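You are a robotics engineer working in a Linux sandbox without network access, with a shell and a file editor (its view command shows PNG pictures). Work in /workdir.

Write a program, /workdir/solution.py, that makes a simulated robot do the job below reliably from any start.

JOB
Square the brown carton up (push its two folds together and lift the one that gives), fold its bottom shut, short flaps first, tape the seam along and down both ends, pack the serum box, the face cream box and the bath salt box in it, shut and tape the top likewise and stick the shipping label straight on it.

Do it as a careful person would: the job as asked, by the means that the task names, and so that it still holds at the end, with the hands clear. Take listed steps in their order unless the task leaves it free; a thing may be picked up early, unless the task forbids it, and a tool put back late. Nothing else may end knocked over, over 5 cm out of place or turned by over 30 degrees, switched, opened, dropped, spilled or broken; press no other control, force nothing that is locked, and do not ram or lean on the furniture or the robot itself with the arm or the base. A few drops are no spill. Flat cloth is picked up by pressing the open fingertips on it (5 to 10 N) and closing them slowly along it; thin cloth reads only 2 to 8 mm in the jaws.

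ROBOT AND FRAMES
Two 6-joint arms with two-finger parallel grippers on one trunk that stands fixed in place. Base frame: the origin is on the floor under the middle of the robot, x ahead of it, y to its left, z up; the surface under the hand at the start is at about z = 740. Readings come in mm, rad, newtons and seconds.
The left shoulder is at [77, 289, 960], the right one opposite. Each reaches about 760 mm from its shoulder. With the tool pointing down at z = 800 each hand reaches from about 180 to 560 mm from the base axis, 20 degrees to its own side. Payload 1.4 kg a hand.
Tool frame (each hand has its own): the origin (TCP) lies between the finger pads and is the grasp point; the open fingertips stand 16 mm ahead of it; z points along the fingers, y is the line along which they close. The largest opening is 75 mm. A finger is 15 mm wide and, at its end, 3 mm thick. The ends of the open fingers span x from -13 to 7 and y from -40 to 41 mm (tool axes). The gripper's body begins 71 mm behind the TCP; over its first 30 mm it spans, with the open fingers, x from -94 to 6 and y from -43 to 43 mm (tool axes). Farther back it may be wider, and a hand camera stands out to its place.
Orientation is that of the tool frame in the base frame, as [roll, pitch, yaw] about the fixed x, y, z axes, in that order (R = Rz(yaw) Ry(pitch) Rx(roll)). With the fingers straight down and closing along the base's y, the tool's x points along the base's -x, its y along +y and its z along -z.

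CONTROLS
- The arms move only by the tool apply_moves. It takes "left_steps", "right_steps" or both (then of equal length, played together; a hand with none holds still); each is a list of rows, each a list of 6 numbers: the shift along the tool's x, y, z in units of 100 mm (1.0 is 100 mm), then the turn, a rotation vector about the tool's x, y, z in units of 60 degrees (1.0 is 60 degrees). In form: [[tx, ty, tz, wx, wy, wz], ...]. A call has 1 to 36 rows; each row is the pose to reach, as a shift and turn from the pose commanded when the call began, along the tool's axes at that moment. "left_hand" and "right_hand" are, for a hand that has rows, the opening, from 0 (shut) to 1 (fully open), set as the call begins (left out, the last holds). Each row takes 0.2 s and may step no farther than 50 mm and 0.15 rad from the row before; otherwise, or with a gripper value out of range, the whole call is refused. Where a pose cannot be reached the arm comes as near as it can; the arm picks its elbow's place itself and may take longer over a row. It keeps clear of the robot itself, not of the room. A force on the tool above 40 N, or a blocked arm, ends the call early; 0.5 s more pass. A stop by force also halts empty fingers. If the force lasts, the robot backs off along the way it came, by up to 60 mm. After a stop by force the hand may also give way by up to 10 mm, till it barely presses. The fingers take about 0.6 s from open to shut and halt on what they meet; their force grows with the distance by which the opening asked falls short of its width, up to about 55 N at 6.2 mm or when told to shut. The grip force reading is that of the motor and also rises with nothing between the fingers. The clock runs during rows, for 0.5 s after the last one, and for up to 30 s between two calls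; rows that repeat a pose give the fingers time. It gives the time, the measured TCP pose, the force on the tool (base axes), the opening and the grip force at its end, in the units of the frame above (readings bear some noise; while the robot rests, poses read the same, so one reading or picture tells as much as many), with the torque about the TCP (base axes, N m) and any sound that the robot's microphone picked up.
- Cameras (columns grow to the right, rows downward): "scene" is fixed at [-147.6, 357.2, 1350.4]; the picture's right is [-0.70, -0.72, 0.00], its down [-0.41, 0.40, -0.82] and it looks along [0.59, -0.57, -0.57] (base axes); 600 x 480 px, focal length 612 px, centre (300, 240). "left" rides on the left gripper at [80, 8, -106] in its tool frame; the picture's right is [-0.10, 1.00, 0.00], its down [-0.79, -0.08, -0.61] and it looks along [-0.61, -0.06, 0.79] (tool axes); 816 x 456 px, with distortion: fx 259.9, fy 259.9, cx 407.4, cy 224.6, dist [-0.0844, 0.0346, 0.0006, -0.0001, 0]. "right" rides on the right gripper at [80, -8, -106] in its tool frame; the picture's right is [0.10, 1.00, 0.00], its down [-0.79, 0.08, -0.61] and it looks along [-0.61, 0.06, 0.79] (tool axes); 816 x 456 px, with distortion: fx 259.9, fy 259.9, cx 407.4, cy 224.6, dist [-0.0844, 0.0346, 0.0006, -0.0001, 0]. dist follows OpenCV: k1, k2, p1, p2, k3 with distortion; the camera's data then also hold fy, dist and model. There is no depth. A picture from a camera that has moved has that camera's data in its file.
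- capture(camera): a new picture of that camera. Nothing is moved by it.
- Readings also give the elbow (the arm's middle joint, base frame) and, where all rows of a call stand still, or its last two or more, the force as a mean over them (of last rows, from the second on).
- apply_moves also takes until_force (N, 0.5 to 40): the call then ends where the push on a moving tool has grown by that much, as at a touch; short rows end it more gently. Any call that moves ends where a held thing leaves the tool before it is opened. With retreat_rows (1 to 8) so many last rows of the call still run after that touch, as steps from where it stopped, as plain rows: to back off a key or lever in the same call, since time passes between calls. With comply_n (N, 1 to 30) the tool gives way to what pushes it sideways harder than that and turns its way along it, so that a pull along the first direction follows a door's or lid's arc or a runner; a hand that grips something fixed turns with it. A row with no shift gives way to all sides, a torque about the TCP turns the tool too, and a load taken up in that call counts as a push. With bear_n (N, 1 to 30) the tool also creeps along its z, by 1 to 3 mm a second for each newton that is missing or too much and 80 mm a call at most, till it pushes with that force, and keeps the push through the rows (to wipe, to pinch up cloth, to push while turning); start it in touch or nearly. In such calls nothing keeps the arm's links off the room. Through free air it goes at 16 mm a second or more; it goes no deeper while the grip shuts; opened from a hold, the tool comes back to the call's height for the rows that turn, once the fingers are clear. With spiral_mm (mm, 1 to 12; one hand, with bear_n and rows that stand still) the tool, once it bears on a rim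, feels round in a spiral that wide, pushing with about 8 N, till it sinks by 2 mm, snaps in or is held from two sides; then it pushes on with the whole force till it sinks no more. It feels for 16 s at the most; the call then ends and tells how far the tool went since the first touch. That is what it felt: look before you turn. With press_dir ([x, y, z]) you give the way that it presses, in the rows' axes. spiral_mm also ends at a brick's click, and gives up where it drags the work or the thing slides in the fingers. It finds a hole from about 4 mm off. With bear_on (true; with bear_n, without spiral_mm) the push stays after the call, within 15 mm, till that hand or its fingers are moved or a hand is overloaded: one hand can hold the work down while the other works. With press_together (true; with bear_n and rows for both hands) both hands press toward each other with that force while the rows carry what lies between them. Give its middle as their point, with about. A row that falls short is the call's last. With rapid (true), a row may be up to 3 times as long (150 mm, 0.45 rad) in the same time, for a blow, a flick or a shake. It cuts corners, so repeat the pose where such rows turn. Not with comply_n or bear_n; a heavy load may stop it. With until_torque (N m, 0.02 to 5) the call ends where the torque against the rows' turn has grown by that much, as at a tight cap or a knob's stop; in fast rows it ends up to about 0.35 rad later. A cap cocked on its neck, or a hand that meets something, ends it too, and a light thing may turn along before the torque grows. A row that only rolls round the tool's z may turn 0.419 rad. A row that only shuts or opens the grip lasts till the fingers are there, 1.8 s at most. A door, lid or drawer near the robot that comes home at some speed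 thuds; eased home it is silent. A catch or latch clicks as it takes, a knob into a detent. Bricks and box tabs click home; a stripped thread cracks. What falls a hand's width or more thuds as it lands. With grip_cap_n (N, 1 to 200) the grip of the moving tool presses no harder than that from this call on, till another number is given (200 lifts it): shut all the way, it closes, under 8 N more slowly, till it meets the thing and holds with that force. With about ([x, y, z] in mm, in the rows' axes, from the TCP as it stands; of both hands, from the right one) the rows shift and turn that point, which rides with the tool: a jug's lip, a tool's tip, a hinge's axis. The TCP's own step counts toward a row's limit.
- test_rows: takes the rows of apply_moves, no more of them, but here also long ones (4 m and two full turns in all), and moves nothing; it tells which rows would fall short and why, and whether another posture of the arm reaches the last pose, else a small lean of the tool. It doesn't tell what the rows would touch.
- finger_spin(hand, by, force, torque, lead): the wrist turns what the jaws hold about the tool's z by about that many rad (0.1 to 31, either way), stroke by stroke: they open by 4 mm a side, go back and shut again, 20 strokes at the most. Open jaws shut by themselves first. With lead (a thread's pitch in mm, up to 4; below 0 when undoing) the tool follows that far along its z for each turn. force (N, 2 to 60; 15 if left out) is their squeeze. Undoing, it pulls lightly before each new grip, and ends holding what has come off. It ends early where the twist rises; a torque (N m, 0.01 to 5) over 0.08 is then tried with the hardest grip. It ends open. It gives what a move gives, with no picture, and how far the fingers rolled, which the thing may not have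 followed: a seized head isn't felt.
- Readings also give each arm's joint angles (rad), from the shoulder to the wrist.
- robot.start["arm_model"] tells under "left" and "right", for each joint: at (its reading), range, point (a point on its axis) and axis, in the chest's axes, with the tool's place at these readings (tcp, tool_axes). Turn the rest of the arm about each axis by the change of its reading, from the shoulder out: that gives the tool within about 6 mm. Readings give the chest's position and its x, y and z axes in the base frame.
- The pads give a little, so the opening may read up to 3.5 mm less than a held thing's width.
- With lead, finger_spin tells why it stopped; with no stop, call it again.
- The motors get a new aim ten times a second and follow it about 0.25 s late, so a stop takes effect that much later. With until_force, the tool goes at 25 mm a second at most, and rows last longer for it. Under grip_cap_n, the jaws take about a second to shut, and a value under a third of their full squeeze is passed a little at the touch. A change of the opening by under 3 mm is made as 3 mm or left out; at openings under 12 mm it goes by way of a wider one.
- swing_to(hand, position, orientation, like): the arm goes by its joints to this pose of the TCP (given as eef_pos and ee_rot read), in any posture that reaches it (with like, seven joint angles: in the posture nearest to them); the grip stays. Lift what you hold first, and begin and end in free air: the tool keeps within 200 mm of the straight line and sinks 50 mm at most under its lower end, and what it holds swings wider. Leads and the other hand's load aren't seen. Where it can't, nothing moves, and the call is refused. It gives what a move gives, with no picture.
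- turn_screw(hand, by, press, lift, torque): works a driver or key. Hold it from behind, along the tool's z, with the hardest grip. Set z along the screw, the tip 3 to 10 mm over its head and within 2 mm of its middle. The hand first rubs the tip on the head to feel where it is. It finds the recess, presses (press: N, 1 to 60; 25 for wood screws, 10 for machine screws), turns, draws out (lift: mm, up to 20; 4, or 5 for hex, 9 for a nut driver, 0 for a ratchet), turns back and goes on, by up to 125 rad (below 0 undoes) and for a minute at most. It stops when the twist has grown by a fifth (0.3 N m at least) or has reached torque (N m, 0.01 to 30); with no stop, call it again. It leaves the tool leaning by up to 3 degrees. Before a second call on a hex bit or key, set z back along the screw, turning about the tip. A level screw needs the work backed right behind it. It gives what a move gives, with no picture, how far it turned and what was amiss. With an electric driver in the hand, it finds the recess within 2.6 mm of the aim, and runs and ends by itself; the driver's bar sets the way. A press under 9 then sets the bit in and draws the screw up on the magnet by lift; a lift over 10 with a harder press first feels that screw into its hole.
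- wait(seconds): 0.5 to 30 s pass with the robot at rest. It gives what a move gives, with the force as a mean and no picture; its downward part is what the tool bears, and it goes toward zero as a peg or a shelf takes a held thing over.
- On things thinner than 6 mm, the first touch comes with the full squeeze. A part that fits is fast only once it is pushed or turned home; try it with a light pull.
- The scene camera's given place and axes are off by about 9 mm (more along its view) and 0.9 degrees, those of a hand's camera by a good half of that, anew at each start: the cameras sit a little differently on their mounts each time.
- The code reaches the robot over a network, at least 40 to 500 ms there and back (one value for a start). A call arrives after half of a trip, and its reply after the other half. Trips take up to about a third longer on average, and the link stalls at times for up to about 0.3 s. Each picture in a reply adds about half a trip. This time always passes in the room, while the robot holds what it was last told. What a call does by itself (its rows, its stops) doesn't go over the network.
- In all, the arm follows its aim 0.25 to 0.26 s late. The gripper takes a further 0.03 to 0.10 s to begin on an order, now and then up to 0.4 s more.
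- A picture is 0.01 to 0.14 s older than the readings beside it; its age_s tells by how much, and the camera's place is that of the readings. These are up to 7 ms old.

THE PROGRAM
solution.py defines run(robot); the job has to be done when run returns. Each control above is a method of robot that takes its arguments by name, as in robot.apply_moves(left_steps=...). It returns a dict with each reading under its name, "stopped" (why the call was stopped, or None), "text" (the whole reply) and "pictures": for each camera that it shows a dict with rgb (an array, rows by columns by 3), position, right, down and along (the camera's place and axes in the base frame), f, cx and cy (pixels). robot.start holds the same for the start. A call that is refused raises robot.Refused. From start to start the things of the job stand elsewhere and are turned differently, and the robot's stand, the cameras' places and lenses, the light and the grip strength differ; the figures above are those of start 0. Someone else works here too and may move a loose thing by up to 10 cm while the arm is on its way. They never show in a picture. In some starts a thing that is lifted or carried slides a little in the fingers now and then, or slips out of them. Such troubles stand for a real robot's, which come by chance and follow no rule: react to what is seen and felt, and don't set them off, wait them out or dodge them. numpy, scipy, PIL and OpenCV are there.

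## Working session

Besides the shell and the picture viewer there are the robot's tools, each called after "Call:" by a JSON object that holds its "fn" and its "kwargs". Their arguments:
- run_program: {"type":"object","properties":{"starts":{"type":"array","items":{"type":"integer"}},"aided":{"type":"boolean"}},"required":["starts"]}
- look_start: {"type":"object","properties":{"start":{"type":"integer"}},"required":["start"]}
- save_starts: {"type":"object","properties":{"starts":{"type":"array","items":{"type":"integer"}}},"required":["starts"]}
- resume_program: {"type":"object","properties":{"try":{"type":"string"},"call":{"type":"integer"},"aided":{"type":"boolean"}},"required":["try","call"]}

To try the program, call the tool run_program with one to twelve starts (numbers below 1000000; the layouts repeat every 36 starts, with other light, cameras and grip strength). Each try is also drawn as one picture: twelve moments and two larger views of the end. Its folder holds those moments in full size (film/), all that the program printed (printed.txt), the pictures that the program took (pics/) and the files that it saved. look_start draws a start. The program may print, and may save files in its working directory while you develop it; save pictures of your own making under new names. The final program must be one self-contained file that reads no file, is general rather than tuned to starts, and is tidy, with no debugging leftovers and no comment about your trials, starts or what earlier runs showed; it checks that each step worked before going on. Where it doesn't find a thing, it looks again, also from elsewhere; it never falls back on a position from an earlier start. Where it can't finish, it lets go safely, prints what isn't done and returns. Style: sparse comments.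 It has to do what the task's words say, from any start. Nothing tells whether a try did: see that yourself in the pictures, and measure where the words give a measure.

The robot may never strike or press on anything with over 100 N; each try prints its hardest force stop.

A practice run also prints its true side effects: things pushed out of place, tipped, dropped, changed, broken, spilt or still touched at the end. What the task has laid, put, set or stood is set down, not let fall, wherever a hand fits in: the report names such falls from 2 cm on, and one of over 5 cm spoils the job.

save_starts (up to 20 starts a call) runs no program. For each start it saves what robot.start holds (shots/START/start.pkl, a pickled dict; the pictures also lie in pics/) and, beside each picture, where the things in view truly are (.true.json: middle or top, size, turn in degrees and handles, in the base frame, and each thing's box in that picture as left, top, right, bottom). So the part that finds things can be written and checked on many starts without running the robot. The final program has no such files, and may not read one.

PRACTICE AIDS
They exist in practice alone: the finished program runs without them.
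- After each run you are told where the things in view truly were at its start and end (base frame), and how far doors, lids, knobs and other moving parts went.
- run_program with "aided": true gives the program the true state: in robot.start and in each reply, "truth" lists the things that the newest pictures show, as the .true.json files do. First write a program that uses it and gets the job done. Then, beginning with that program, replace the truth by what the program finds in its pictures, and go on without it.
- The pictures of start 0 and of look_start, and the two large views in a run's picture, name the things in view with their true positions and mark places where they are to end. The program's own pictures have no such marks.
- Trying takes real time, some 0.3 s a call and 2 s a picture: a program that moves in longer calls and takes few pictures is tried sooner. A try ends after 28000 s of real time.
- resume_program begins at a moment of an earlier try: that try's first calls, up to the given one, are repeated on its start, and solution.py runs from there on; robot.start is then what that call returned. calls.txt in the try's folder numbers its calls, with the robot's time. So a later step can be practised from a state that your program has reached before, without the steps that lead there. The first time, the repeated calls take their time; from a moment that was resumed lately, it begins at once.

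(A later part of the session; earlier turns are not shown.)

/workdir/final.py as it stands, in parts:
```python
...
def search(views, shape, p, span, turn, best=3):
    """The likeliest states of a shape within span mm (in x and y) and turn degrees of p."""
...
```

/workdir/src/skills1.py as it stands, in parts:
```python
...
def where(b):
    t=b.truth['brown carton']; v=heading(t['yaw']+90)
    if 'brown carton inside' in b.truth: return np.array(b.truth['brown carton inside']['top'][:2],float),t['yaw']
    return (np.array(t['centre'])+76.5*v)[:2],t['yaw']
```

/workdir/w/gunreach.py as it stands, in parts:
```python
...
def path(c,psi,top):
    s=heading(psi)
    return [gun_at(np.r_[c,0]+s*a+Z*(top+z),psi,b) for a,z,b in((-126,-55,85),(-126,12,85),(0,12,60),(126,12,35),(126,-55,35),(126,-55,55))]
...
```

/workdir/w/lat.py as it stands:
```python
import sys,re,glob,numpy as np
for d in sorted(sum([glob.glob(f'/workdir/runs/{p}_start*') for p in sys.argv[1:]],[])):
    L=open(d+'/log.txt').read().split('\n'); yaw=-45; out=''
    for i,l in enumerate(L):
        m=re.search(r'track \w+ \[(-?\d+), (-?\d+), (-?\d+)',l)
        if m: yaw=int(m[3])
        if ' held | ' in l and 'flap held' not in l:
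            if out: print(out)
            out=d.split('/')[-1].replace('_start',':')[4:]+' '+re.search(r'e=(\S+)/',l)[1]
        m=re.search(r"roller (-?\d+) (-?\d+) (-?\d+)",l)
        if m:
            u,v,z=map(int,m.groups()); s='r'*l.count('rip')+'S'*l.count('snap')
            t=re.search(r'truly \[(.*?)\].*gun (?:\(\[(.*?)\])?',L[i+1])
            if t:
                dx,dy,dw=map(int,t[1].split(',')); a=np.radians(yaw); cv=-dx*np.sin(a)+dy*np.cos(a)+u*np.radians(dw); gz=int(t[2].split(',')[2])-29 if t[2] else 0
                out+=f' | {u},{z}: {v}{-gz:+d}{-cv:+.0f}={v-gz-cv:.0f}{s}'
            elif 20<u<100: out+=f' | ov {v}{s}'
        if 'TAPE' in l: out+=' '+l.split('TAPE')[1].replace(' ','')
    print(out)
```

View /workdir/w/a.png

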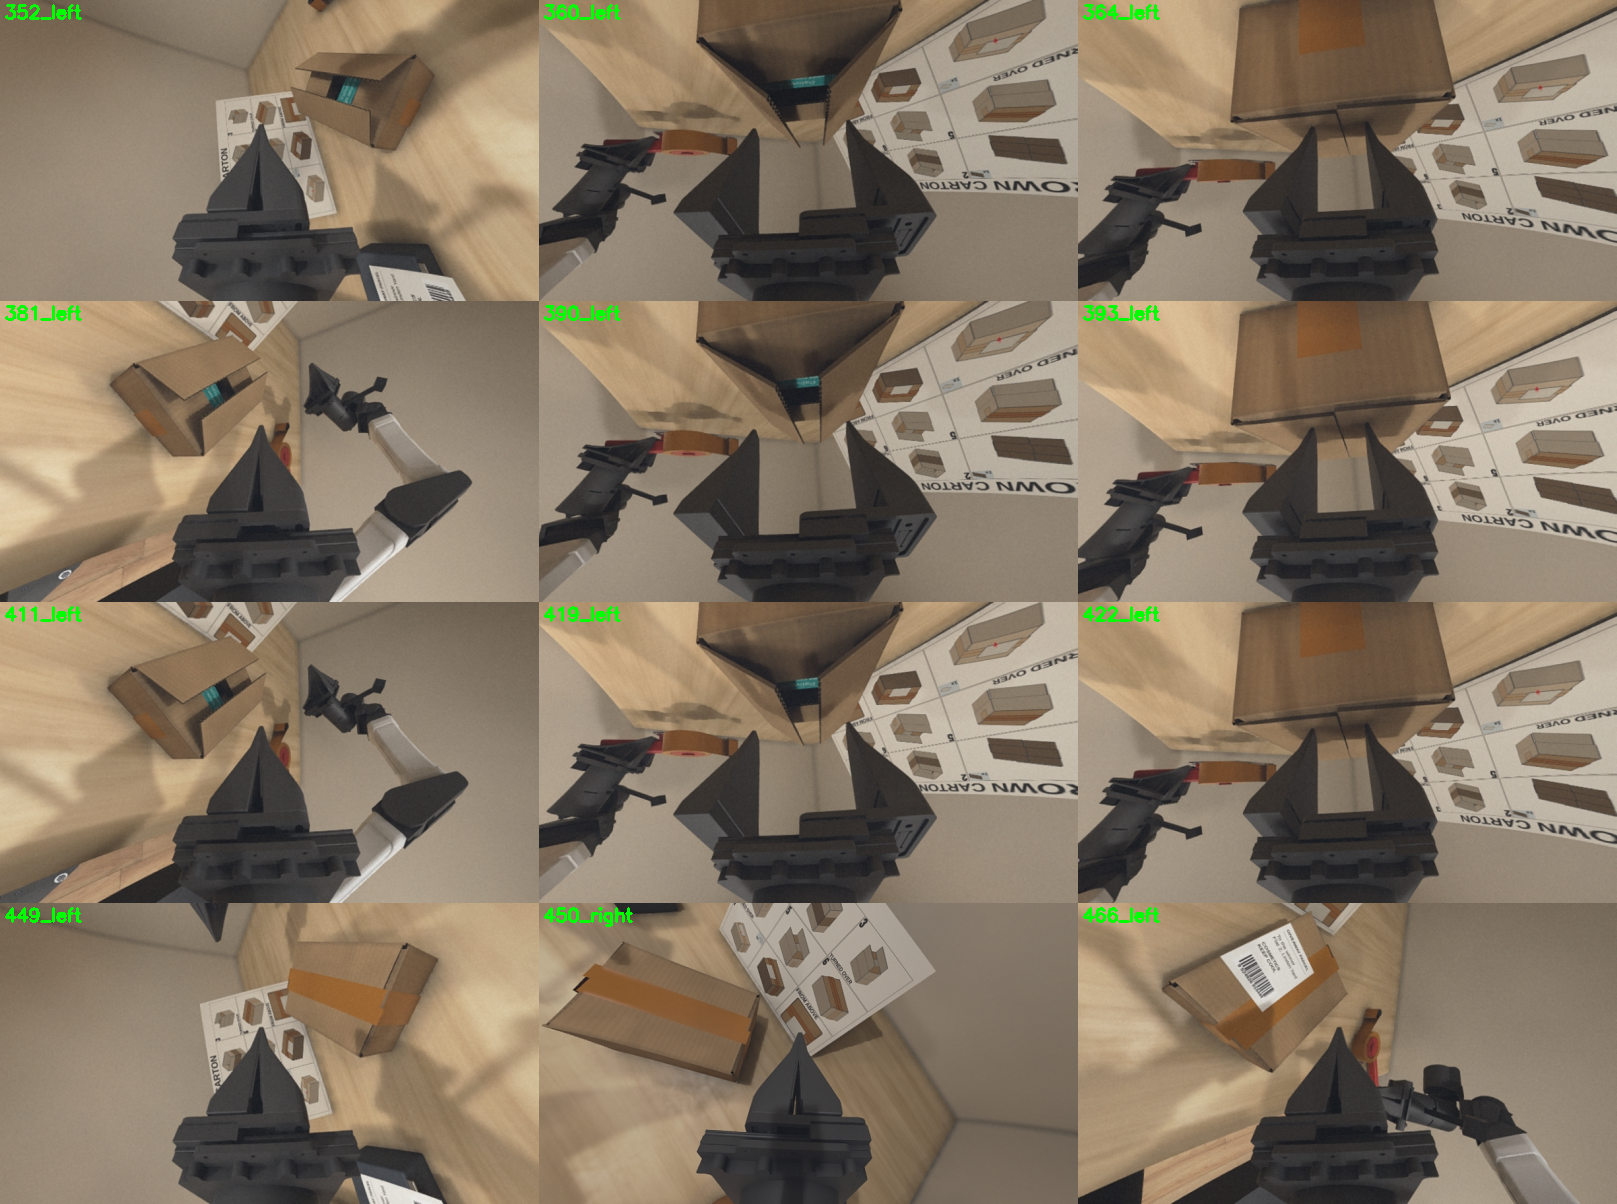

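```bash
cd /workdir; cat > solution.py <<'E'
import sys; sys.path.insert(0,'/workdir/lib')
from dev import *
def run(robot):
    r=robot.start
    print(r['text'][:1100])
    T={}
    for c in ('scene','left','right'): T.update({t['name']:t for t in robot.capture(camera=c).get('truth',[])})
    for k,t in T.items():
        if k=='brown carton' or 'top flap' in k or 'gun' in k: print('  ',k,{a:b for a,b in t.items() if a not in('name','box','size')})
E
```

```text
(no output)
```

Call:
{"fn": "resume_program", "kwargs": {"try": "108_start168", "call": 329, "aided": true}}

```text
start 168: the program ran to its end; ended at 813 s after 3 calls; force stops 0; side effects: carton back top is still touched; carton front top is still touched; tape gun is still touched; picture: runs/111_start168/film.png
truly, at the start (base frame, mm): brown carton middle [385.0, -160.0, 742.0], turned -90.0 degrees; serum box middle [263.0, 178.0, 759.0], turned -81.0 degrees; brown carton inside top [340.0, -160.0, 818.0], turned -90.0 degrees; face cream box middle [370.0, 185.0, 760.0], turned -90.0 degrees; bath salt box middle [361.0, 86.0, 756.0], turned -147.0 degrees; shipping label middle [499.0, 110.0, 815.0], turned -90.0 degrees; brown carton front bottom flap middle [296.0, -160.0, 742.0], turned to 0.0 degrees (shut 90.0, open 0.0); brown carton left bottom flap middle [300.0, -125.0, 748.0], turned to 0.0 degrees (shut 90.0, open 0.0); brown carton left wall middle [385.0, -125.0, 748.0], turned to 2.0 degrees (shut 90.0, open 0.0); brown carton back bottom flap middle [296.0, -310.0, 751.0], turned to 0.0 degrees (shut 90.0, open 0.0); brown carton back wall middle [385.0, -310.0, 751.0], turned to 178.0 degrees (shut 90.0, open 0.0); brown carton left top flap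 middle [470.0, -125.0, 748.0], turned to 0.0 degrees (shut 90.0, open 0.0); brown carton front top flap middle [474.0, -160.0, 742.0], turned to 0.0 degrees (shut 90.0, open 0.0); brown carton right bottom flap middle [300.0, -345.0, 744.0], turned to -0.0 degrees (shut 90.0, open 0.0); brown carton right wall middle [385.0, -345.0, 744.0], turned to 2.0 degrees (shut 90.0, open 0.0); brown carton back top flap middle [474.0, -310.0, 751.0], turned to 0.0 degrees (shut 90.0, open 0.0)
truly, at the end (base frame, mm): brown carton middle [530.0, -213.0, 792.0], turned -50.0 degrees; shipping label middle [499.0, 110.0, 815.0], turned -90.0 degrees; brown carton left top flap middle [427.0, -207.0, 839.0], turned to 90.4 degrees (shut 90.0, open 0.0); brown carton left wall middle [401.0, -179.0, 792.0], turned to 87.4 degrees (shut 90.0, open 0.0); red tape gun middle [540.0, -329.0, 1002.0], turned -27.0 degrees; brown carton front top flap middle [500.0, -238.0, 843.0], turned to 90.3 degrees (shut 90.0, open 0.0); brown carton back top flap middle [445.0, -292.0, 843.0], turned to 90.3 degrees (shut 90.0, open 0.0); brown carton left bottom flap middle [427.0, -207.0, 745.0], turned to 89.7 degrees (shut 90.0, open 0.0); brown carton back wall middle [416.0, -317.0, 792.0], turned to 92.6 degrees (shut 90.0, open 0.0); brown carton right top flap middle [519.0, -322.0, 839.0], turned to 90.1 degrees (shut 90.0, open 0.0); brown carton right wall middle [544.0, -351.0, 792.0], turned to 87.4 degrees (shut 90.0, open 0.0); carton leaflet middle [745.0, -235.0, 873.0], turned -90.0 degrees; label feeder middle [525.0, 110.0, 777.0], turned -90.0 degrees
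truly, parts that move: brown carton front bottom flap turns from 90 (shut) to 0 (open) degrees: 0 at the start, -12 to 90.3 on the way, 90 at the end; brown carton left bottom flap turns from 90 (shut) to 0 (open) degrees: 0 at the start, 0 to 156.3 on the way, 89.7 at the end; brown carton left wall turns from 90 (shut) to 0 (open) degrees: 2 at the start, 2 to 135 on the way, 87.4 at the end; brown carton back bottom flap turns from 90 (shut) to 0 (open) degrees: 0 at the start, -21.6 to 90.3 on the way, 90 at the end; brown carton back wall turns from 90 (shut) to 0 (open) degrees: 178 at the start, 45 to 178 on the way, 92.6 at the end; brown carton left top flap turns from 90 (shut) to 0 (open) degrees: 0 at the start, -14.2 to 161.6 on the way, 90.4 at the end; brown carton front top flap turns from 90 (shut) to 0 (open) degrees: 0 at the start, -19.7 to 90.3 on the way, 90.3 at the end; brown carton right bottom flap turns from 90 (shut) to 0 (open) degrees: -0 at the start, -0 to 160.6 on the way, 89.8 at the end
t: 812.1
left_eef_pos: [409.6, -208.2, 870.9]
left_ee_rot: [3.138, 0.768, 2.25]
left_contact_force: [-1.0, 1.9, 15.6]
left_wrist_torque: [0.09, 0.13, -0.07]
left_opening: 41.4
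left_gripper_force: 0.1
left_joint angles: [0.981, 0.941, 0.0, 1.033, 0.401, 1.635, 0.065]
left_elbow: [189.9, 106.2, 1116.0]
right_eef_pos: [535.0, -306.0, 1046.8]
right_ee_rot: [-3.04, 1.094, -2.37]
right_contact_force: [5.2, -3.0, 4.7]
right_wrist_torque: [-0.09, 0.19, 0.06]
right_opening: 22.0
right_gripper_force: 57.0
right_joint angles: [-0.218, 0.195, 0.0, 1.658, 0.393, 0.82, -0.553]
right_elbow: [130.0, -315.0, 1219.1]
right joints allow a turn about the tool's z of: [2.618, -1.396]
chest position: [-0.5, 0.2, 959.9]
chest axes: [[1.0, 0.0, 0.0003], [0.0, 1.0, -0.0002], [-0.0003, 0.0002, 1.0]]
   brown carton {'centre': [530.0, -213.0, 792.0], 'yaw': -50.0, 'tilt': 90, 'foot_top_z': [742.0, 843.0]}
   brown carton left top flap {'centre': [427.0, -207.0, 839.0], 'handles': [[447.0, -229.0, 839.0]], 'moves': 'turns', 'axis': [0.74, 0.68, 0.0], 'pivot': [401.0, -179.0, 839.0], 'now': 90.4, 'shut_open': [90.0, 0.0]}
   red tape gun {'centre': [540.0, -329.0, 1002.0], 'yaw': -27.0, 'tilt': 92, 'foot_top_z': [843.0, 1161.0], 'handles': [[521.0, -311.0, 1094.0]]}
   brown carton front top flap {'centre': [500.0, -238.0, 843.0], 'handles': [[477.0, -257.0, 843.0]], 'moves': 'turns', 'axis': [0.64, -0.77, 0.0], 'pivot': [530.0, -213.0, 843.0], 'now': 90.3, 'shut_open': [90.0, 0.0]}
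   brown carton back top flap {'centre': [445.0, -292.0, 843.0], 'handles': [[468.0, -273.0, 843.0]], 'moves': 'turns', 'axis': [-0.64, 0.77, 0.0], 'pivot': [416.0, -317.0, 843.0], 'now': 90.3, 'shut_open': [90.0, 0.0]}
   brown carton right top flap {'centre': [519.0, -322.0, 839.0], 'handles': [[499.0, -301.0, 839.0]], 'moves': 'turns', 'axis': [-0.74, -0.68, 0.0], 'pivot': [545.0, -351.0, 839.0], 'now': 90.1, 'shut_open': [90.0, 0.0]}
```

Call:
{"fn": "resume_program", "kwargs": {"try": "108_start174", "call": 57, "aided": true}}

```text
start 174: the program ran to its end; ended at 151 s after 3 calls; force stops 1, the hardest at 40 N; side effects: carton back is still touched; picture: runs/112_start174/film.png
truly, at the start (base frame, mm): brown carton middle [394.0, -6.0, 742.0], turned -91.0 degrees; serum box middle [321.0, 291.0, 759.0], turned 89.0 degrees; brown carton inside top [350.0, -5.0, 818.0], turned -91.0 degrees; face cream box middle [415.0, 295.0, 760.0], turned -89.0 degrees; bath salt box middle [412.0, 183.0, 756.0], turned 152.0 degrees; shipping label middle [576.0, 180.0, 815.0], turned -110.0 degrees; brown carton front bottom flap middle [305.0, -4.0, 742.0], turned to 0.0 degrees (shut 90.0, open 0.0); brown carton left bottom flap middle [310.0, 31.0, 748.0], turned to 0.0 degrees (shut 90.0, open 0.0); brown carton back bottom flap middle [302.0, -154.0, 751.0], turned to 0.0 degrees (shut 90.0, open 0.0); brown carton right bottom flap middle [305.0, -189.0, 744.0], turned to -0.0 degrees (shut 90.0, open 0.0); brown carton left wall middle [395.0, 29.0, 748.0], turned to 2.0 degrees (shut 90.0, open 0.0); brown carton back wall middle [391.0, -156.0, 751.0], turned to 178.0 degrees (shut 90.0, open 0.0); brown carton right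 wall middle [390.0, -191.0, 744.0], turned to 2.0 degrees (shut 90.0, open 0.0); brown carton left top flap middle [480.0, 27.0, 748.0], turned to 0.0 degrees (shut 90.0, open 0.0); brown carton front top flap middle [483.0, -8.0, 742.0], turned to 0.0 degrees (shut 90.0, open 0.0); brown carton back top flap middle [480.0, -158.0, 751.0], turned to 0.0 degrees (shut 90.0, open 0.0)
truly, at the end (base frame, mm): brown carton middle [472.0, -94.0, 742.0], turned -74.0 degrees; serum box middle [321.0, 291.0, 759.0], turned 89.0 degrees; brown carton inside top [429.0, -106.0, 818.0], turned -74.0 degrees; bath salt box middle [412.0, 183.0, 756.0], turned 152.0 degrees; shipping label middle [576.0, 180.0, 815.0], turned -110.0 degrees; brown carton right wall middle [524.0, -271.0, 744.0], turned to 2.0 degrees (shut 90.0, open 0.0); brown carton left wall middle [462.0, -60.0, 748.0], turned to 2.0 degrees (shut 90.0, open 0.0); brown carton right bottom flap middle [442.0, -295.0, 744.0], turned to 0.0 degrees (shut 90.0, open 0.0); brown carton back wall middle [514.0, -238.0, 751.0], turned to 178.0 degrees (shut 90.0, open 0.0); brown carton left bottom flap middle [381.0, -84.0, 748.0], turned to 0.0 degrees (shut 90.0, open 0.0); brown carton left top flap middle [544.0, -36.0, 748.0], turned to 0.0 degrees (shut 90.0, open 0.0); brown carton back bottom flap middle [429.0, -262.0, 751.0], turned to 0.0 degrees (shut 90.0, open 0.0); brown carton back top flap middle [599.0, -213.0, 751.0], turned to 0.0 degrees (shut 90.0, open 0.0); brown carton front bottom flap middle [387.0, -118.0, 742.0], turned to 0.1 degrees (shut 90.0, open 0.0); brown carton front top flap middle [557.0, -69.0, 742.0], turned to 0.0 degrees (shut 90.0, open 0.0); label feeder middle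 [600.0, 171.0, 777.0], turned -110.0 degrees
truly, parts that move: brown carton front bottom flap turns from 90 (shut) to 0 (open) degrees: 0 at the start, 0 to 0.1 on the way, 0.1 at the end; brown carton left bottom flap turns from 90 (shut) to 0 (open) degrees: 0 at the start, 0 to 0 on the way, 0 at the end; brown carton back bottom flap turns from 90 (shut) to 0 (open) degrees: 0 at the start, 0 to 0 on the way, 0 at the end; brown carton right bottom flap turns from 90 (shut) to 0 (open) degrees: -0 at the start, -0 to -0 on the way, 0 at the end; brown carton left wall turns from 90 (shut) to 0 (open) degrees: 2 at the start, 2 to 2 on the way, 2 at the end; brown carton back wall turns from 90 (shut) to 0 (open) degrees: 178 at the start, 178 to 178 on the way, 178 at the end; brown carton right wall turns from 90 (shut) to 0 (open) degrees: 2 at the start, 2 to 2 on the way, 2 at the end; brown carton left top flap turns from 90 (shut) to 0 (open) degrees: 0 at the start, 0 to 0 on the way, 0 at the end
t: 149.6
left_eef_pos: [434.7, 26.6, 756.0]
left_ee_rot: [-2.613, 0.107, -2.784]
left_contact_force: [0.7, -0.8, -0.1]
left_wrist_torque: [-0.08, -0.02, 0.0]
left_opening: 0.0
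left_gripper_force: 0.1
left_joint angles: [0.461, 0.775, 0.0, 1.826, 0.075, 1.288, 0.857]
left_elbow: [243.0, 208.9, 1149.1]
right_eef_pos: [539.2, -347.7, 754.3]
right_ee_rot: [3.131, 0.377, -2.856]
right_contact_force: [-3.4, 0.3, 0.2]
right_wrist_torque: [-0.1, -0.05, 0.03]
right_opening: 0.0
right_gripper_force: 39.5
right_joint angles: [-0.12, 0.883, 0.0, 1.48, 0.433, 1.415, -0.382]
right_elbow: [282.0, -327.1, 1127.2]
left joints allow a turn about the tool's z of: [2.967, -1.222]
right joints allow a turn about the tool's z of: [2.443, -1.571]
chest position: [-0.1, -0.2, 959.9]
chest axes: [[1.0, 0.0, 0.0], [0.0, 1.0, 0.0], [0.0, 0.0, 1.0]]
stops so far: 1, the hardest at 40 N
stopped in row 5 (left hand): the force on the tool passed its limit at 40 N (the readings are from after the stop); the commanded pose is now the measured one
   brown carton {'centre': [472.0, -94.0, 742.0], 'yaw': -74.0, 'tilt': 0, 'foot_top_z': [740.0, 743.0]}
   brown carton left top flap {'centre': [544.0, -36.0, 748.0], 'handles': [[572.0, -28.0, 748.0]], 'moves': 'turns', 'axis': [-0.28, 0.96, -0.03], 'pivot': [507.0, -47.0, 748.0], 'now': 0.0, 'shut_open': [90.0, 0.0]}
   brown carton back top flap {'centre': [599.0, -213.0, 751.0], 'handles': [[628.0, -204.0, 751.0]], 'moves': 'turns', 'axis': [-0.28, 0.96, 0.0], 'pivot': [563.0, -223.0, 751.0], 'now': 0.0, 'shut_open': [90.0, 0.0]}
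   brown carton front top flap {'centre': [557.0, -69.0, 742.0], 'handles': [[586.0, -61.0, 742.0]], 'moves': 'turns', 'axis': [0.28, -0.96, 0.0], 'pivot': [521.0, -80.0, 742.0], 'now': 0.0, 'shut_open': [90.0, 0.0]}
```

```bash
cd /workdir; cat > w/t_heldstat.py <<'E'
import re,glob,sys,numpy as np
np.set_printoptions(precision=1,suppress=True,linewidth=200)
R={'bottom':[],'top':[]}
for f in sorted(sum([glob.glob(f'/workdir/runs/{p}_start*/log.txt') for p in sys.argv[1:]],[])):
    end='bottom'
    for l in open(f):
        if 'taping its top' in l: end='top'
        m=re.search(r'HELD lateral above \[(.*?)\] seen \[(.*?)\] (\S+) (\d+) true \[(.*?)\]',l)
        if m:
            a,s,t=(np.array(eval(m[i])) for i in (1,2,5)); R[end].append(np.r_[a,s,t,float(m[3]),int(m[4])])
            if end=='top': print(f.split('/')[-2][-12:],a,s,t,m[3],m[4],end=' | ' if len(R[end])%2 else '\n')
print()
for k,A in R.items():
    A=np.array(A); print(k,len(A)); used=A[:,6]>.45
    for name,e in (('zero',0*A[:,:2]),('above',A[:,:2]),('seen',A[:,2:4]),('used',np.where(used[:,None],A[:,2:4],0))):
        d=e-A[:,4:6]; print('  ',name,'mean',d.mean(0),'sd',d.std(0),'max',d.max(0),'min',d.min(0))
    print('   share used',used.mean())
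E
python w/t_heldstat.py 103 107; python w/lat.py 107 | cut -c1-150
```

```text
103_start110 [2 3] [1 2] [-1 -1] 0.57 38 | 103_start112 [1 2] [2 1] [-2  1] 0.48 42
103_start113 [7 8] [7 5] [4 2] 0.43 36 | 103_start114 [-2 -4] [1 3] [-2 -3] 0.61 36
103_start116 [-1 -2] [0 2] [-4 -6] 0.57 34 | 103_start128 [1 2] [9 9] [1 1] 0.55 35
103_start137 [2 2] [2 1] [0 1] 0.5 34 | 103_start148 [-2 -2] [3 5] [-1  1] 0.54 37
103_start46 [0 1] [2 4] [0 1] 0.47 38 | 103_start46 [2 5] [2 2] [-1  2] 0.47 38
107_start40 [1 2] [ 0 -1] [-3 -1] 0.56 44 | 107_start48 [-2  0] [-3 -1] [-3 -1] 0.49 36
107_start49 [ 1 -1] [4 7] [ 1 -1] 0.59 37 | 107_start50 [1 4] [5 9] [-1  0] 0.42 40
107_start50 [-1  0] [ 8 10] [-3 -2] 0.38 41 | 107_start52 [1 2] [ 9 11] [0 1] 0.52 35
107_start53 [4 4] [5 6] [ 0 -1] 0.71 39 | 107_start54 [3 4] [ 6 11] [2 2] 0.56 37
107_start55 [-1  0] [6 7] [0 0] 0.58 34 | 107_start57 [-1  1] [2 1] [-1  0] 0.52 39
107_start58 [3 4] [3 2] [1 1] 0.46 34 | 107_start65 [0 0] [ 2 -1] [0 0] 0.43 40
107_start76 [ 0 -1] [-2 -1] [-3 -4] 0.49 40 | 
bottom 40
   zero mean [2.5 2. ] sd [3.1 3.6] max [12. 11.] min [-3. -4.]
   above mean [4.2 3.7] sd [4.9 4.1] max [17. 14.] min [-2. -3.]
   seen mean [-2.4 -3.6] sd [2.5 3.6] max [2. 3.] min [ -7. -11.]
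   used mean [-2.4 -3.6] sd [2.5 3.6] max [2. 3.] min [ -7. -11.]
   share used 1.0
top 23
   zero mean [0.7 0.3] sd [1.8 1.9] max [4. 6.] min [-4. -2.]
   above mean [1.5 1.8] sd [1.5 2. ] max [4. 6.] min [-1. -3.]
   seen mean [3.9 4.4] sd [2.6 3.9] max [11. 12.] min [ 0. -1.]
   used mean [3.  3.4] sd [2.6 3.6] max [ 9. 10.] min [-4. -2.]
   share used 0.8260869565217391
40 [4,3,1]
40 [1,2,2] | 127,-35: 9-6-5=-2r | ov 8rr | -60,11: 4-5-6=-7r | -116,-37: -1-2-4=-7r [1.0,1.0,0.67]
40 [-5,2,0] | 128,-39: 3-5-1=-3rrS | ov 3rr | -57,13: -2-4+2=-4r | -119,-40: -5-1+4=-2r [1.0,1.0,1.0]
48 [-3,0,0] | 126,-37: 9-2-2=5r | ov 5rr | -64,10: 4+0+1=5r | -119,-39: 3+5+2=10r [1.0,1.0,1.0]
48 [-2,1,-1] | 120,-37: 4-6-1=-3rrS | ov 1 | ov 1rr | -67,13: -3-2-1=-6r | -128,-40: -5+3-1=-3r [1.0,1.0,1.0]
49 [-3,2,-1] | 121,-41: 8-7-2=-1r | ov 10r | ov 6rr | -66,12: 1-5-2=-6r | -124,-38: 2-1-1=-0r [1.0,1.0,1.0]
49 [-3,2,-2] | 120,-39: 6-5+8=9rrS | ov 3r | ov 0rr | -67,10: -4-1+4=-1r | -123,-37: -6+3+4=1r [1.0,1.0,1.0]
50 [-5,5,-2] | 122,-40: 7-7+1=1r | ov 8rr | -66,13: 4-5-2=-3r | -124,-37: 2-2-4=-4r [1.0,1.0,1.0]
50 [-6,3,-4] | 115,-39: 25-47-0=-22 | 112,-32: 5-48-0=-43 | ov 18 | ov 33 [0.05,0.17,0.0] [0.0,0.0,0.5]
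50 [-4,5,-4] | 121,-39: 5-4+3=4rrS | ov 4rr | -64,14: -2-2+3=-1r | -125,-38: -4+2+3=1r [1.0,1.0,1.0]
52 [-2,1,-2] | 123,-38: 9-6-3=0r | ov 9rr | -64,13: 5-4-3=-2r | -121,-36: 2+0-1=1r [1.0,1.0,1.0]
52 [-5,-1,-4] | 132,-40: 1-5+10=6rrS | ov 1r | ov 0rr | -57,12: -1+0+10=9r | -114,-38: -4+2+10=8r [1.0,1.0,1.0]
53 [-1,0,-1] | 124,-39: 8-7-1=-0r | ov 7r | -61,11: 5-5-1=-1r | -120,-38: 3-1+1=3r [1.0,1.0,1.0]
53 [0,0,-2] | 123,-37: 6-5+8=9rrS | ov -1rr | -65,10: -2-2+5=1r | -120,-37: -5+1+4=-0r [1.0,1.0,1.0]
54 [0,-1,-1] | 127,-38: 8-5-3=0r | ov 8rr | -62,11: 6-2-3=1rr | -119,-38: 4+1-3=2r [1.0,1.0,1.0]
54 [-7,7,-2] | 131,-40: -1-2+9=6rrS | ov 1rr | -59,10: -1+0+6=5r | -113,-35: -6+5+4=3r [1.0,1.0,1.0]
55 [-2,1,-2] | 123,-40: 8-4-2=2r | ov 8rr | -62,14: 2-2-2=-2rr | -125,-39: 2+3-2=3r [1.0,1.0,1.0]
55 [-4,0,-3] | 128,-38: 3-2+7=8rrS | ov -2rr | -60,10: -3+0+7=4r | -118,-38: -7+4+7=4r [1.0,1.0,nan]
57 [-2,1,-2] | 122,-40: 7-4-3=0r | ov 6rr | -67,9: 3-2-1=-0r | -121,-37: 1+2-2=1r [1.0,1.0,1.0]
57 [-3,1,-2] | 120,-38: 4-5+1=0rrS | ov 3 | ov 1rr | -68,10: -2-3+1=-4r | -125,-37: -5+1+1=-3r [1.0,1.0,nan]
58 [-2,2,-3] | 127,-37: 6-1-7=-2r | ov 10rr | ov 7r | -59,18: 3-1-7=-5r | -120,-37: 6+2-7=1r [1.0,1.0,1.0]
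58 [-3,0,-4] | 121,-40: 6-4-1=1rrS | ov 2r | ov 4rr | -64,15: 0-2+3=1r | -126,-39: -3+1+1=-1r [1.0,1.0,nan]
65 [-4,-2,-2] | 125,-39: 9-4-4=1r | ov 7rr | -59,10: 4-2-3=-1r | -119,-38: 2+3-4=1r [1.0,1.0,1.0]
65 [-4,0,-4] | 120,-39: 4-3-0=1rrS | ov -1rr | -67,10: -2-1-0=-3r | -124,-36: -7+3-0=-4r [1.0,1.0,1.0]
76 [1,3,-1] | 124,-36: 9-8+0=1r | ov 6rr | -64,9: 1-5-1=-5r | -119,-38: -1+1-1=-1r [1.0,1.0,1.0]
76 [-2,4,-1] | 122,-39: 5-7+2=0rS | ov -3rr | -66,8: -2-3+2=-3r | -119,-37: -9+3+1=-5r [1.0,1.0,0.5]
```

```bash
cd /workdir; ls; ls lib w | head -120; wc -l lib/*.py
```

```text
a.png
final.py
lib
old
pics
runs
shots
solution.py
src
start0
w
lib:
__pycache__
a_geom.py
b2_cam.py
b3_find.py
b4_carton.py
b5_look.py
b_motion.py
c_flaps.py
d_tape.py
dev.py
f_turn.py
g_pack.py
h_square.py
i_label.py
j_job.py

w:
__pycache__
a.png
b.png
ba.pkl
ba.py
build.py
c.png
cal19.py
conf.pkl
crop.py
design.py
dry.py
dryA.txt
dryB.txt
dryall.sh
e1.py
e10.py
e11.py
e12.py
e13.py
e2.py
e3.py
e4.py
e5.py
e6.py
e7.py
e8.py
e9.py
ed.py
edgefit0.py
edges0.py
ends.py
exp_body.py
exp_cal.py
exp_label.py
exp_views.py
fg.py
fit.pkl
fit_left.pkl
fit_right.pkl
fiterr.py
fiterr2.py
fiterr3.py
flip1.py
flip2.py
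gunreach.py
gunreach2.py
handv.py
kin0.py
last.sh
lat.py
lay.py
layout0.pkl
layout1.pkl
layout11.pkl
layout17.pkl
layout22.pkl
layout23.pkl
layout3.pkl
layout30.pkl
layout32.pkl
layout4.pkl
layout6.pkl
layout9.pkl
lg.sh
lload.py
lq.sh
mask_left.png
mask_right.png
mem.txt
memlog.sh
mont.py
mount.py
offs.py
overs.py
p1.py
p2.py
p3.py
place1.py
place2.py
place3.py
place4.py
place5.py
place6.py
relay.py
rolls.py
sfm.py
shears.py
showcl.py
sq.py
stiff.py
stiff2.py
stiff3.py
stub.py
t1.py
t4.py
t_170.py
t_35.py
t_51.py
t_acc.py
t_acc2.py
t_along.py
   226 lib/a_geom.py
   197 lib/b2_cam.py
   255 lib/b3_find.py
   169 lib/b4_carton.py
   202 lib/b5_look.py
   366 lib/b_motion.py
   180 lib/c_flaps.py
   304 lib/d_tape.py
   159 lib/dev.py
   175 lib/f_turn.py
   203 lib/g_pack.py
   218 lib/h_square.py
    89 lib/i_label.py
    53 lib/j_job.py
  2796 total
```

```bash
cd /workdir; cat lib/d_tape.py
```

```text
from c_flaps import *


# ---------------------------------------------------------------- the tape gun

ROLLER = np.array([141.5, -50.5, 29.0])
GUN_BALLS = np.array([[141.5, -50.5, 29, 24], [118, -26, 29, 26], [-45, -17, 29, 21], [-90, -17, 29, 21], [-138, -17, 29, 21]] +
                     [[*(26 * heading(a) + [36.5, 9, 29]), 32] for a in range(0, 360, 72)])
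# The roller's way in legs of (along the carton, height over the rim, pitch of the handle, push along, push down).
TAPE_RUN = dict(near=[(160, -70, 85, 0, 0)],
                start=[(131, -69, 85, 0, 0), (125.5, -68, 85, -4, 0), (125.5, -66, 85, -5, -0.5)],
                up=[(125.5, -40, 85, -5, -1)],
                over=[(125.5, -20, 85, -5, -1), (125.5, -15, 85, -4, -1), (125.5, -9, 85, -1.5, -1), (125, 7, 85, -1, -1), (118, 19, 85, -0.4, -0.5),
                      (106, 19, 85, 0, 0)],
                onto=[(106, 15, 85, 0, 1), (105, 14, 85, 0, 4.5), (90, 14, 85, -0.5, 5.5), (72, 14, 86, -0.5, 6.5), (45, 15, 88, -0.5, 8)],
                back=[(45, 22, 86, 0, 0), (55, 38, 85, 0, 0), (165, 38, 85, 0, 0)],
                along=[(5, 15, 78, 0, 8), (-30, 15, 68, 0, 8), (-65, 15, 54, 0, 8)],
                off=[(-100, 15, 42, 0, 7), (-110, 15, 40, 0, 5), (-120, 15, 39, -1, 2.5), (-133, 13, 38, -1, 0), (-134, -10, 37, 0, 0)],
                end=[(-125, -11, 37, 0.5, 0), (-125.5, -12, 37, 3, 0.5), (-125.5, -15, 37, 5, 0.5), (-125.5, -40, 37, 5, 0.5)],
                down=[(-125.5, -78, 37, 5, 0.5)],
                cut=[(-125.5, -79, 45, 5, 0.5), (-125.5, -73, 53, 4, 0), (-140, -62, 55, 0, 0), (-165, -45, 55, 0, 0), (-170, 25, 60, 0, 0)])


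def gun_grasp(flipped=1, along=-55.0, tilt=25.0, lean=0.0):
    return pose(np.multiply.outer(along, X) + [0, -17, 22], rot(X, lean) @ rot(Y, -tilt) @ frame(-Z, -X) @ rot(Z, 180 * flipped))


def moved_balls(T, balls):
    points = T[..., None, :3, 3] + spun(T[..., None, :, :], balls[:, :3])
    return np.concatenate([points, np.broadcast_to(balls[:, 3:], points.shape[:-1] + (1,))], -1)


TAPING = gun_grasp()
HOLDING, BACKING, STRADDLE = 12.5, 2.5, 42
# How far the unread give of the two loaded arms takes the roller off the seam.
SIDESLIP = {ON_FLAPS: 7.0, ON_BOTTOM: 1.0}
CARRYING = grid_of((0, 1), (-55, -80), (0, 15, 30), (0, -12, -24))


class Taper(Folder):
    def carry_ways(self, places):
        """Ways to grasp the gun where it lies and to let it go at each of the places."""
        up, down = placed(self.places["gun"]) @ gun_grasp(*CARRYING.T), placed(places)[:, None] @ gun_grasp(*CARRYING.T[:3])
        T = np.stack(np.broadcast_arrays(up, down), 2).reshape(-1, 2, 4, 4)
        w = Ways(self.right, np.concatenate([T, T @ pose([0, 0, -70])], 1), 46, len(T))
        w.bonus = -0.5 * np.abs(dot(w.T[:, 0, :3, 2], heading(self.places["gun"][2])) - 0.2) + 0.04 * CARRYING[w.index % len(CARRYING), 3]
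        return w.clear("room", self.things("gun", "flat carton"), 20)

    def parking(self):
        """A place for the gun, away from the work, where the hand can take it the way that it tapes."""
        now = self.places["gun"]
        P = grid_of(np.arange(max(self.edge + 75, 330), 540, 30), np.arange(min(now[1] - 80, -620), -520, 30), range(0, 80, 10))
        T = placed(P) @ TAPING
        w = Ways(self.right, np.stack([T, T @ pose([0, 0, -70])], 1), 46, len(P)).clear("room", self.things("gun", "flat carton"), 20)
        balls = moved_balls(placed(P), GUN_BALLS)
        margin = np.min([w.by_group(len(P), 1), self.carry_ways(P).by_group(len(P), len(CARRYING)), clearance(balls, self.things("gun")) / 20], 0)
        best = np.argmax(np.minimum(margin, 1.1) - 0.002 * np.maximum((balls[..., 1] + balls[..., 3]).max(1), -640) + 0.05 * np.minimum(margin, 2))
        trace('parking', P[best], margin[best])  #D
        return P[best]

    def return_gun(self):
        """Puts the gun back where it lay, or as near to there as the hand reaches."""
        steps = grid_of((0, -14, -26), (0, 14, 26), (0, -9, -18, 9))
        steps = steps[np.linalg.norm(steps[:, :2], axis=1) < 32]
        margin = self.carry_ways(self.gun_home + steps).by_group(len(steps), len(CARRYING))
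        self.move_gun(self.gun_home + steps[np.argmax(np.minimum(margin, 0.8) - np.linalg.norm(steps, axis=1) / 100)])

    def take_gun(self, *style):
        grasp, at = gun_grasp(*style[:3]), lambda: placed(self.places["gun"]) @ gun_grasp(*style)
        self.approach("gun", lambda: self.reach("right", at() @ pose([0, 0, -70]), 46), ["right"], 18)
        T, D = at(), inv(grasp)
        self.go(mm=20, right=[T @ pose([0, 0, -45]), T])
        width = self.grip("right", 200, 3)
        self.show('gun gripped')  #D
        if not 15 < width < 28:
            raise Failed("the gun is not in the hand")
        self.grasp, self.gun_place = grasp, self.places.pop("gun")
        self.right.hold(moved_balls(D, GUN_BALLS), 4.2, put(D, [10, 0, 25]), put(D, ROLLER))
        self.right.width = 24.0
        self.go(mm=25, right=shifted(T, 80 * Z))

    def put_gun(self, place):
        T = placed(place) @ self.grasp
        self.travel(self.around(), right=shifted(T, 70 * Z))
        self.go(mm=14, hold=1, right=[shifted(T, 12 * Z), (T, -2 * Z)])
        self.right.release()
        self.places["gun"] = place
        self.go(rows=2, right=T)
        self.go(grips=dict(right=46), hold=2)
        self.go(right=T @ pose([0, 0, -70]))

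    def drop_check(self):
        """After a mishap with the gun: lays it down, or finds it if it has left the hand."""
        if len(self.right.held) and self.right.opening > 15:
            return self.put_gun(self.gun_place)
        if len(self.right.held):
            gun = self.right.at @ inv(self.grasp)
            self.places["gun"] = np.r_[gun[:2, 3], bearing(gun[:3, 0])]
            self.right.release()
            self.withdraw()
        self.locate("gun")

    def move_gun(self, place):
        def act():
            w = self.carry_ways(place[None])
            w.best()
            self.take_gun(*CARRYING[w.index[0]])
            self.put_gun(place)

        def review():
            if len(self.right.held) or not self.glimpse("gun", "right"):
                self.drop_check()

        there = lambda p: np.linalg.norm(p[:2] - place[:2]) < 18 and abs(wrap(p[2] - place[2])) < 7
        self.persist(act, review, lambda: there(self.places["gun"]))

    def off_the_run(self, w, key, push, run):
        """Scores the left hand's ways by their push and their distance from the gun and from the right arm."""
        T, forces = (np.array(part) for part in zip(*run))
        w.pressing(push, [key])
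        told = self.left.told(w.T[:, key], self.left.bearable(w.T[:, key], push))
        w.margins["arm"] = (np.min([ball_gap(told, one) for one in self.right.told(T, forces)], 0) - 36) / 18
        balls = w.balls[:, key].copy()
        balls[:, -3:, 3] += [20, 40, 40]
        w.margins["gun"] = (np.min([ball_gap(balls, one) for one in moved_balls(T @ inv(TAPING), GUN_BALLS)], 0) - 5) / 22
        return w.clear("room", self.room(), 25)

    def hold_ways(self, c, run):
        """Where the left hand can press both long flaps down, a finger on each."""
        flip, lean, side, twist, back = grid_of((1, -1), (20, 30, 36, 42, 44), (-6, 0, 6), (-12, 0, 12), (0, 7, 14 if c.rim == ON_FLAPS else 22)).T
        R = rot(Z, twist) @ rot(-c.v, lean) @ rot(c.u, side) @ frame(-Z, flip[:, None] * c.u)
        w = Ways(self.left, pose(c.point(-68, 0) + np.array([70, 20, 4])[:, None] * Z - (R @ TIP + back[:, None] * c.u)[:, None], R[:, None]), STRADDLE)
        w.bonus -= (0.04 * np.abs(side) + 0.02 * np.abs(twist) + 0.015 * lean + 0.1 * np.maximum(lean - 42, 0) + 0.012 * back)[w.index]
        w.margins["reach"] += 0.4
        return self.off_the_run(w, 2, BACKING * c.u - HOLDING * Z, run["start"] + run["up"] + run["over"] + run["onto"])

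    def beside_ways(self, c, run):
        """Where the left hand can press on the far flap while the gun passes."""
        spots = [c.point(u, v, 3)[None] for u in (-45, -15, 15) for v in (47, 52, 58)]
        w = Ways(self.left, np.concatenate([fingertip_paths(p, Z[None], facing=0.45) for p in spots]), 0.0, 2000)
        tips = w.T[:, 0, :3, 3] + spun(w.T[:, 0], TIP) - c.point(0, 0)
        w.bonus += -0.5 * w.T[:, 0, 2, 2] - 0.003 * np.abs(tips @ c.u) - 0.025 * tips @ c.v
        return self.off_the_run(w.slope([c.flap("B", 90)], [0]), 0, -HOLDING * Z, run["onto"][-1:] + run["along"] + run["off"] + run["down"] + run["cut"])

    def tape_margin(self, c):
        run = self.tape_run(c)
        reach = self.right.solve(np.array([T for leg in run.values() for T, _ in leg]))[1].min()
        return min(reach / 0.4, self.hold_ways(c, run).margin(), self.beside_ways(c, run).margin() - 0.25)

    def tape_run(self, c):
        def key(u, up, pitch, along, down):
            R = frame(-c.v, np.cos(np.radians(pitch)) * c.u - np.sin(np.radians(pitch)) * Z)
            return pose(c.point(u, 0, up - 1) - R @ ROLLER, R) @ TAPING, along * c.u - down * Z

        return {name: [key(*k) for k in leg] for name, leg in TAPE_RUN.items()}

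    def bear_down(self, T, force, **grips):
        """The left hand presses, less hard if its wrist gives too far, while the right one stays as it is."""
        push, right = self.left.bearable(T, force), (self.right.goal, self.right.push)
        for share in (1.0, 0.88, 0.75):
            try:
                return self.go(rows=3, grips=grips, left=(T, share * push), right=right)
            except Stopped as why:
                if "blocked" not in str(why):
                    raise
        raise Failed("the hand cannot press on the flaps")

    def hold_shut(self, hold):
        """The left hand presses both long flaps down, and looks where that has left the carton and its fingers."""
        c = self.carton
        seen = self.approach_carton(lambda: self.travel(self.around(), dict(left=75), left=hold[0]), ["left"])
        aside = 0.5 * (seen.point(-68, 0) - c.point(-68, 0)) @ c.v
        self.carton = Sealed(c.state, c.rim)
        for _ in range(3):
            above, halfway, down = (shifted(T, aside * c.v) for T in hold)
            if type(c) is Sealed:
                self.go(mm=14, grips=dict(left=STRADDLE), left=[above, down])
            else:
                self.go(mm=10, grips=dict(left=75), left=[above, above, blend(above, halfway, 0.6), (halfway, -7 * Z)])
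            self.show('halfway')  #D
            self.bear_down(down, BACKING * c.u - HOLDING * Z, left=STRADDLE)
            self.show('held')  #D
            if self.left.at[2, 3] > down[2, 3] + 12:
                raise Failed("the flaps do not go down")
            views, shut = self.look("left"), self.carton
            fits = [fit(views, shut.model, np.r_[shut.point(0, v)[:2], shut.yaw], np.array([8, 8, 1.5]), (), (10, 7, 5, 3.5), shut.faint) for v in (0, -14, 14)]
            p, share, count = max(fits, key=lambda f: f[1])
            self.held_seen(views, seen, p, share, count)  #D
            if share > 0.45 and count > 10:
                self.carton = Sealed(p, c.rim)
            off = (put(self.left.at, TIP) - self.carton.point(0, 0)) @ self.carton.v
            trace('straddle', off)  #D
            if abs(off) < STRADDLE / 2 - 5 or type(c) is Sealed:
                return
            trace('AGAIN hold')  #D
            at = self.left.at
            self.go(mm=14, left=[at, shifted(at, 66 * Z)])
            aside = (self.carton.point(-68, 0) - c.point(-68, 0)) @ c.v - 0.25 * off
        raise Failed("the fingers slide off a flap")

    def start_strip(self, run):
        """Rolls up the first wall and onto the seam. Gives where the wall was met, and whether the strip is in one piece."""
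        u = self.carton.u
        self.roll(run["near"])
        taken, behind = self.roll(run["start"])
        aside = behind @ u * u
        if abs(aside @ u) > 22:
            raise Failed("the carton is not where the roller meets it")
        taken += self.roll(run["up"], aside)[0]
        # The strip breaks if the roller comes down far from the edge, and the roller slips back if it comes down on it.
        (heard, behind), lead = self.roll(run["over"], aside), np.zeros(3)
        for _ in range(4):
            late = (behind + lead) @ u
            if late < 2.5:
                break
            lead += 5 * (late > 12) * Z - min(late, 12) * u
            behind = self.roll(run["over"][-1:], aside + lead)[1]
        more, behind = self.roll(run["onto"], aside + lead @ u * u)
        if behind @ u > 45:
            raise Failed("the roller does not get over the edge")
        if "rip" not in more:
            raise Failed("the tape does not take")
        return aside, "rip" in taken + heard and "snap" not in heard + more

    def lay_tape(self):
        """While the left hand holds the flaps shut, the gun rolls up one end wall, along the seam and down the other."""
        c, self.whole = self.carton, False
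        run = self.tape_run(c)
        hold, (press,) = self.hold_ways(c, run).best(), self.beside_ways(c, run).best()
        self.hold_shut(hold)
        c, press = self.carton, placed(self.carton.state) @ inv(placed(c.state)) @ press
        run, down = self.tape_run(c), self.left.goal
        self.travel(self.around(), right=run["near"][0][0])
        for _ in range(3):
            aside, whole = self.start_strip(run)
            if whole:
                break
            trace('AGAIN strip')  #D
            self.roll(run["back"], aside)
        else:
            raise Failed("the strip breaks at the edge")
        self.go(mm=14, left=[down, shifted(down, 30 * Z)])
        self.go(grips=dict(left=0), left=shifted(press, 30 * Z))
        self.go(mm=10, left=press)
        self.bear_down(press, -HOLDING * Z)
        self.show('beside')  #D
        along = "".join(self.roll([key], aside)[0] for key in run["along"])
        off, behind = self.roll(run["off"], aside)
        aside -= behind * Z
        end, behind = self.roll(run["end"], aside)
        aside += behind @ c.u * c.u
        self.whole = "rip" in end + self.roll(run["down"], aside)[0] and "snap" not in along + off + end
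        self.roll(run["cut"], aside)
        self.go(left=[press, shifted(press, 35 * Z)])

    def roll(self, leg, aside=0.0):
        """Runs a leg of the roller's way, steering against its drift under load. Gives what was heard, and how far the roller ends from its aim."""
        self.heard, c, load = "", self.carton, np.linalg.norm(self.right.push)
        steer = lambda force: self.steer * min(np.linalg.norm(force) / load, 1) if load > 3 else 0.0
        self.go(mm=10, right=[(shifted(T, aside + (SIDESLIP[c.rim] + steer(force)) * c.v), force) for T, force in leg])
        self.roller(self.heard)  #D
        behind = put(self.right.at, self.right.lever) - put(self.right.goal, self.right.lever)
        self.steer = np.clip(0.3 * steer(leg[-1][1]) - 0.7 * behind @ c.v, -12, 12)
        return self.heard, behind

    def check_tape(self):
        """Looks whether the flaps are shut, and how far the tape runs."""
        rim, creased = self.carton.rim, dict(L=90, R=90, F=48, B=48)
        views = self.track(Carton(self.carton.state, rim, **creased), rise=50, swings=(0, 100))
        self.carton = follow(views, Sealed(self.carton.state, rim), 15, 4)[0]
        seam, *ends = self.carton.tape_shares(views)
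        self.tape_seen(views, seam, ends)  #D
        self.covered = seam > 0.85 and ends[0] > 0.6 and not ends[1] < 0.25
        self.taped = self.whole and not (seam < 0.75 or ends[0] < 0.6 or ends[1] < 0.25)
        if not seam > 0.15:
            self.carton = follow(views, Carton(self.carton.state, rim, **creased), 15, 4)[0]

    def tape(self):
        def act():
            if not len(self.right.held):
                self.centre(self.tape_margin)
                T = placed(self.places["gun"]) @ TAPING
                if self.right.solve(np.array([T, T @ pose([0, 0, -70])]))[1].min() < 0.08:
                    self.move_gun(self.parking())
                self.take_gun()
            self.lay_tape()
            self.put_gun(self.gun_place)

        def review():
            if len(self.right.held) or not self.glimpse("gun", "right"):
                self.back_off()
                self.drop_check()
            self.check_tape()

        self.taped = self.whole = self.covered = False
        self.persist(act, review, lambda: self.taped, 5, lambda: self.covered)

    def back_off(self):
        """Takes the gun off the carton, or else straight up."""
        if len(self.right.held) and self.right.opening > 15:
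            at = self.right.at
            off = put(at, self.right.lever) - self.carton.point(0, 0, -150) if self.carton else 999 * Z
            with contextlib.suppress(Stopped):
                self.go(mm=12, right=[at, shifted(at, 45 * unit(off) if np.linalg.norm(off[:2]) < 190 else 20 * Z)])
```

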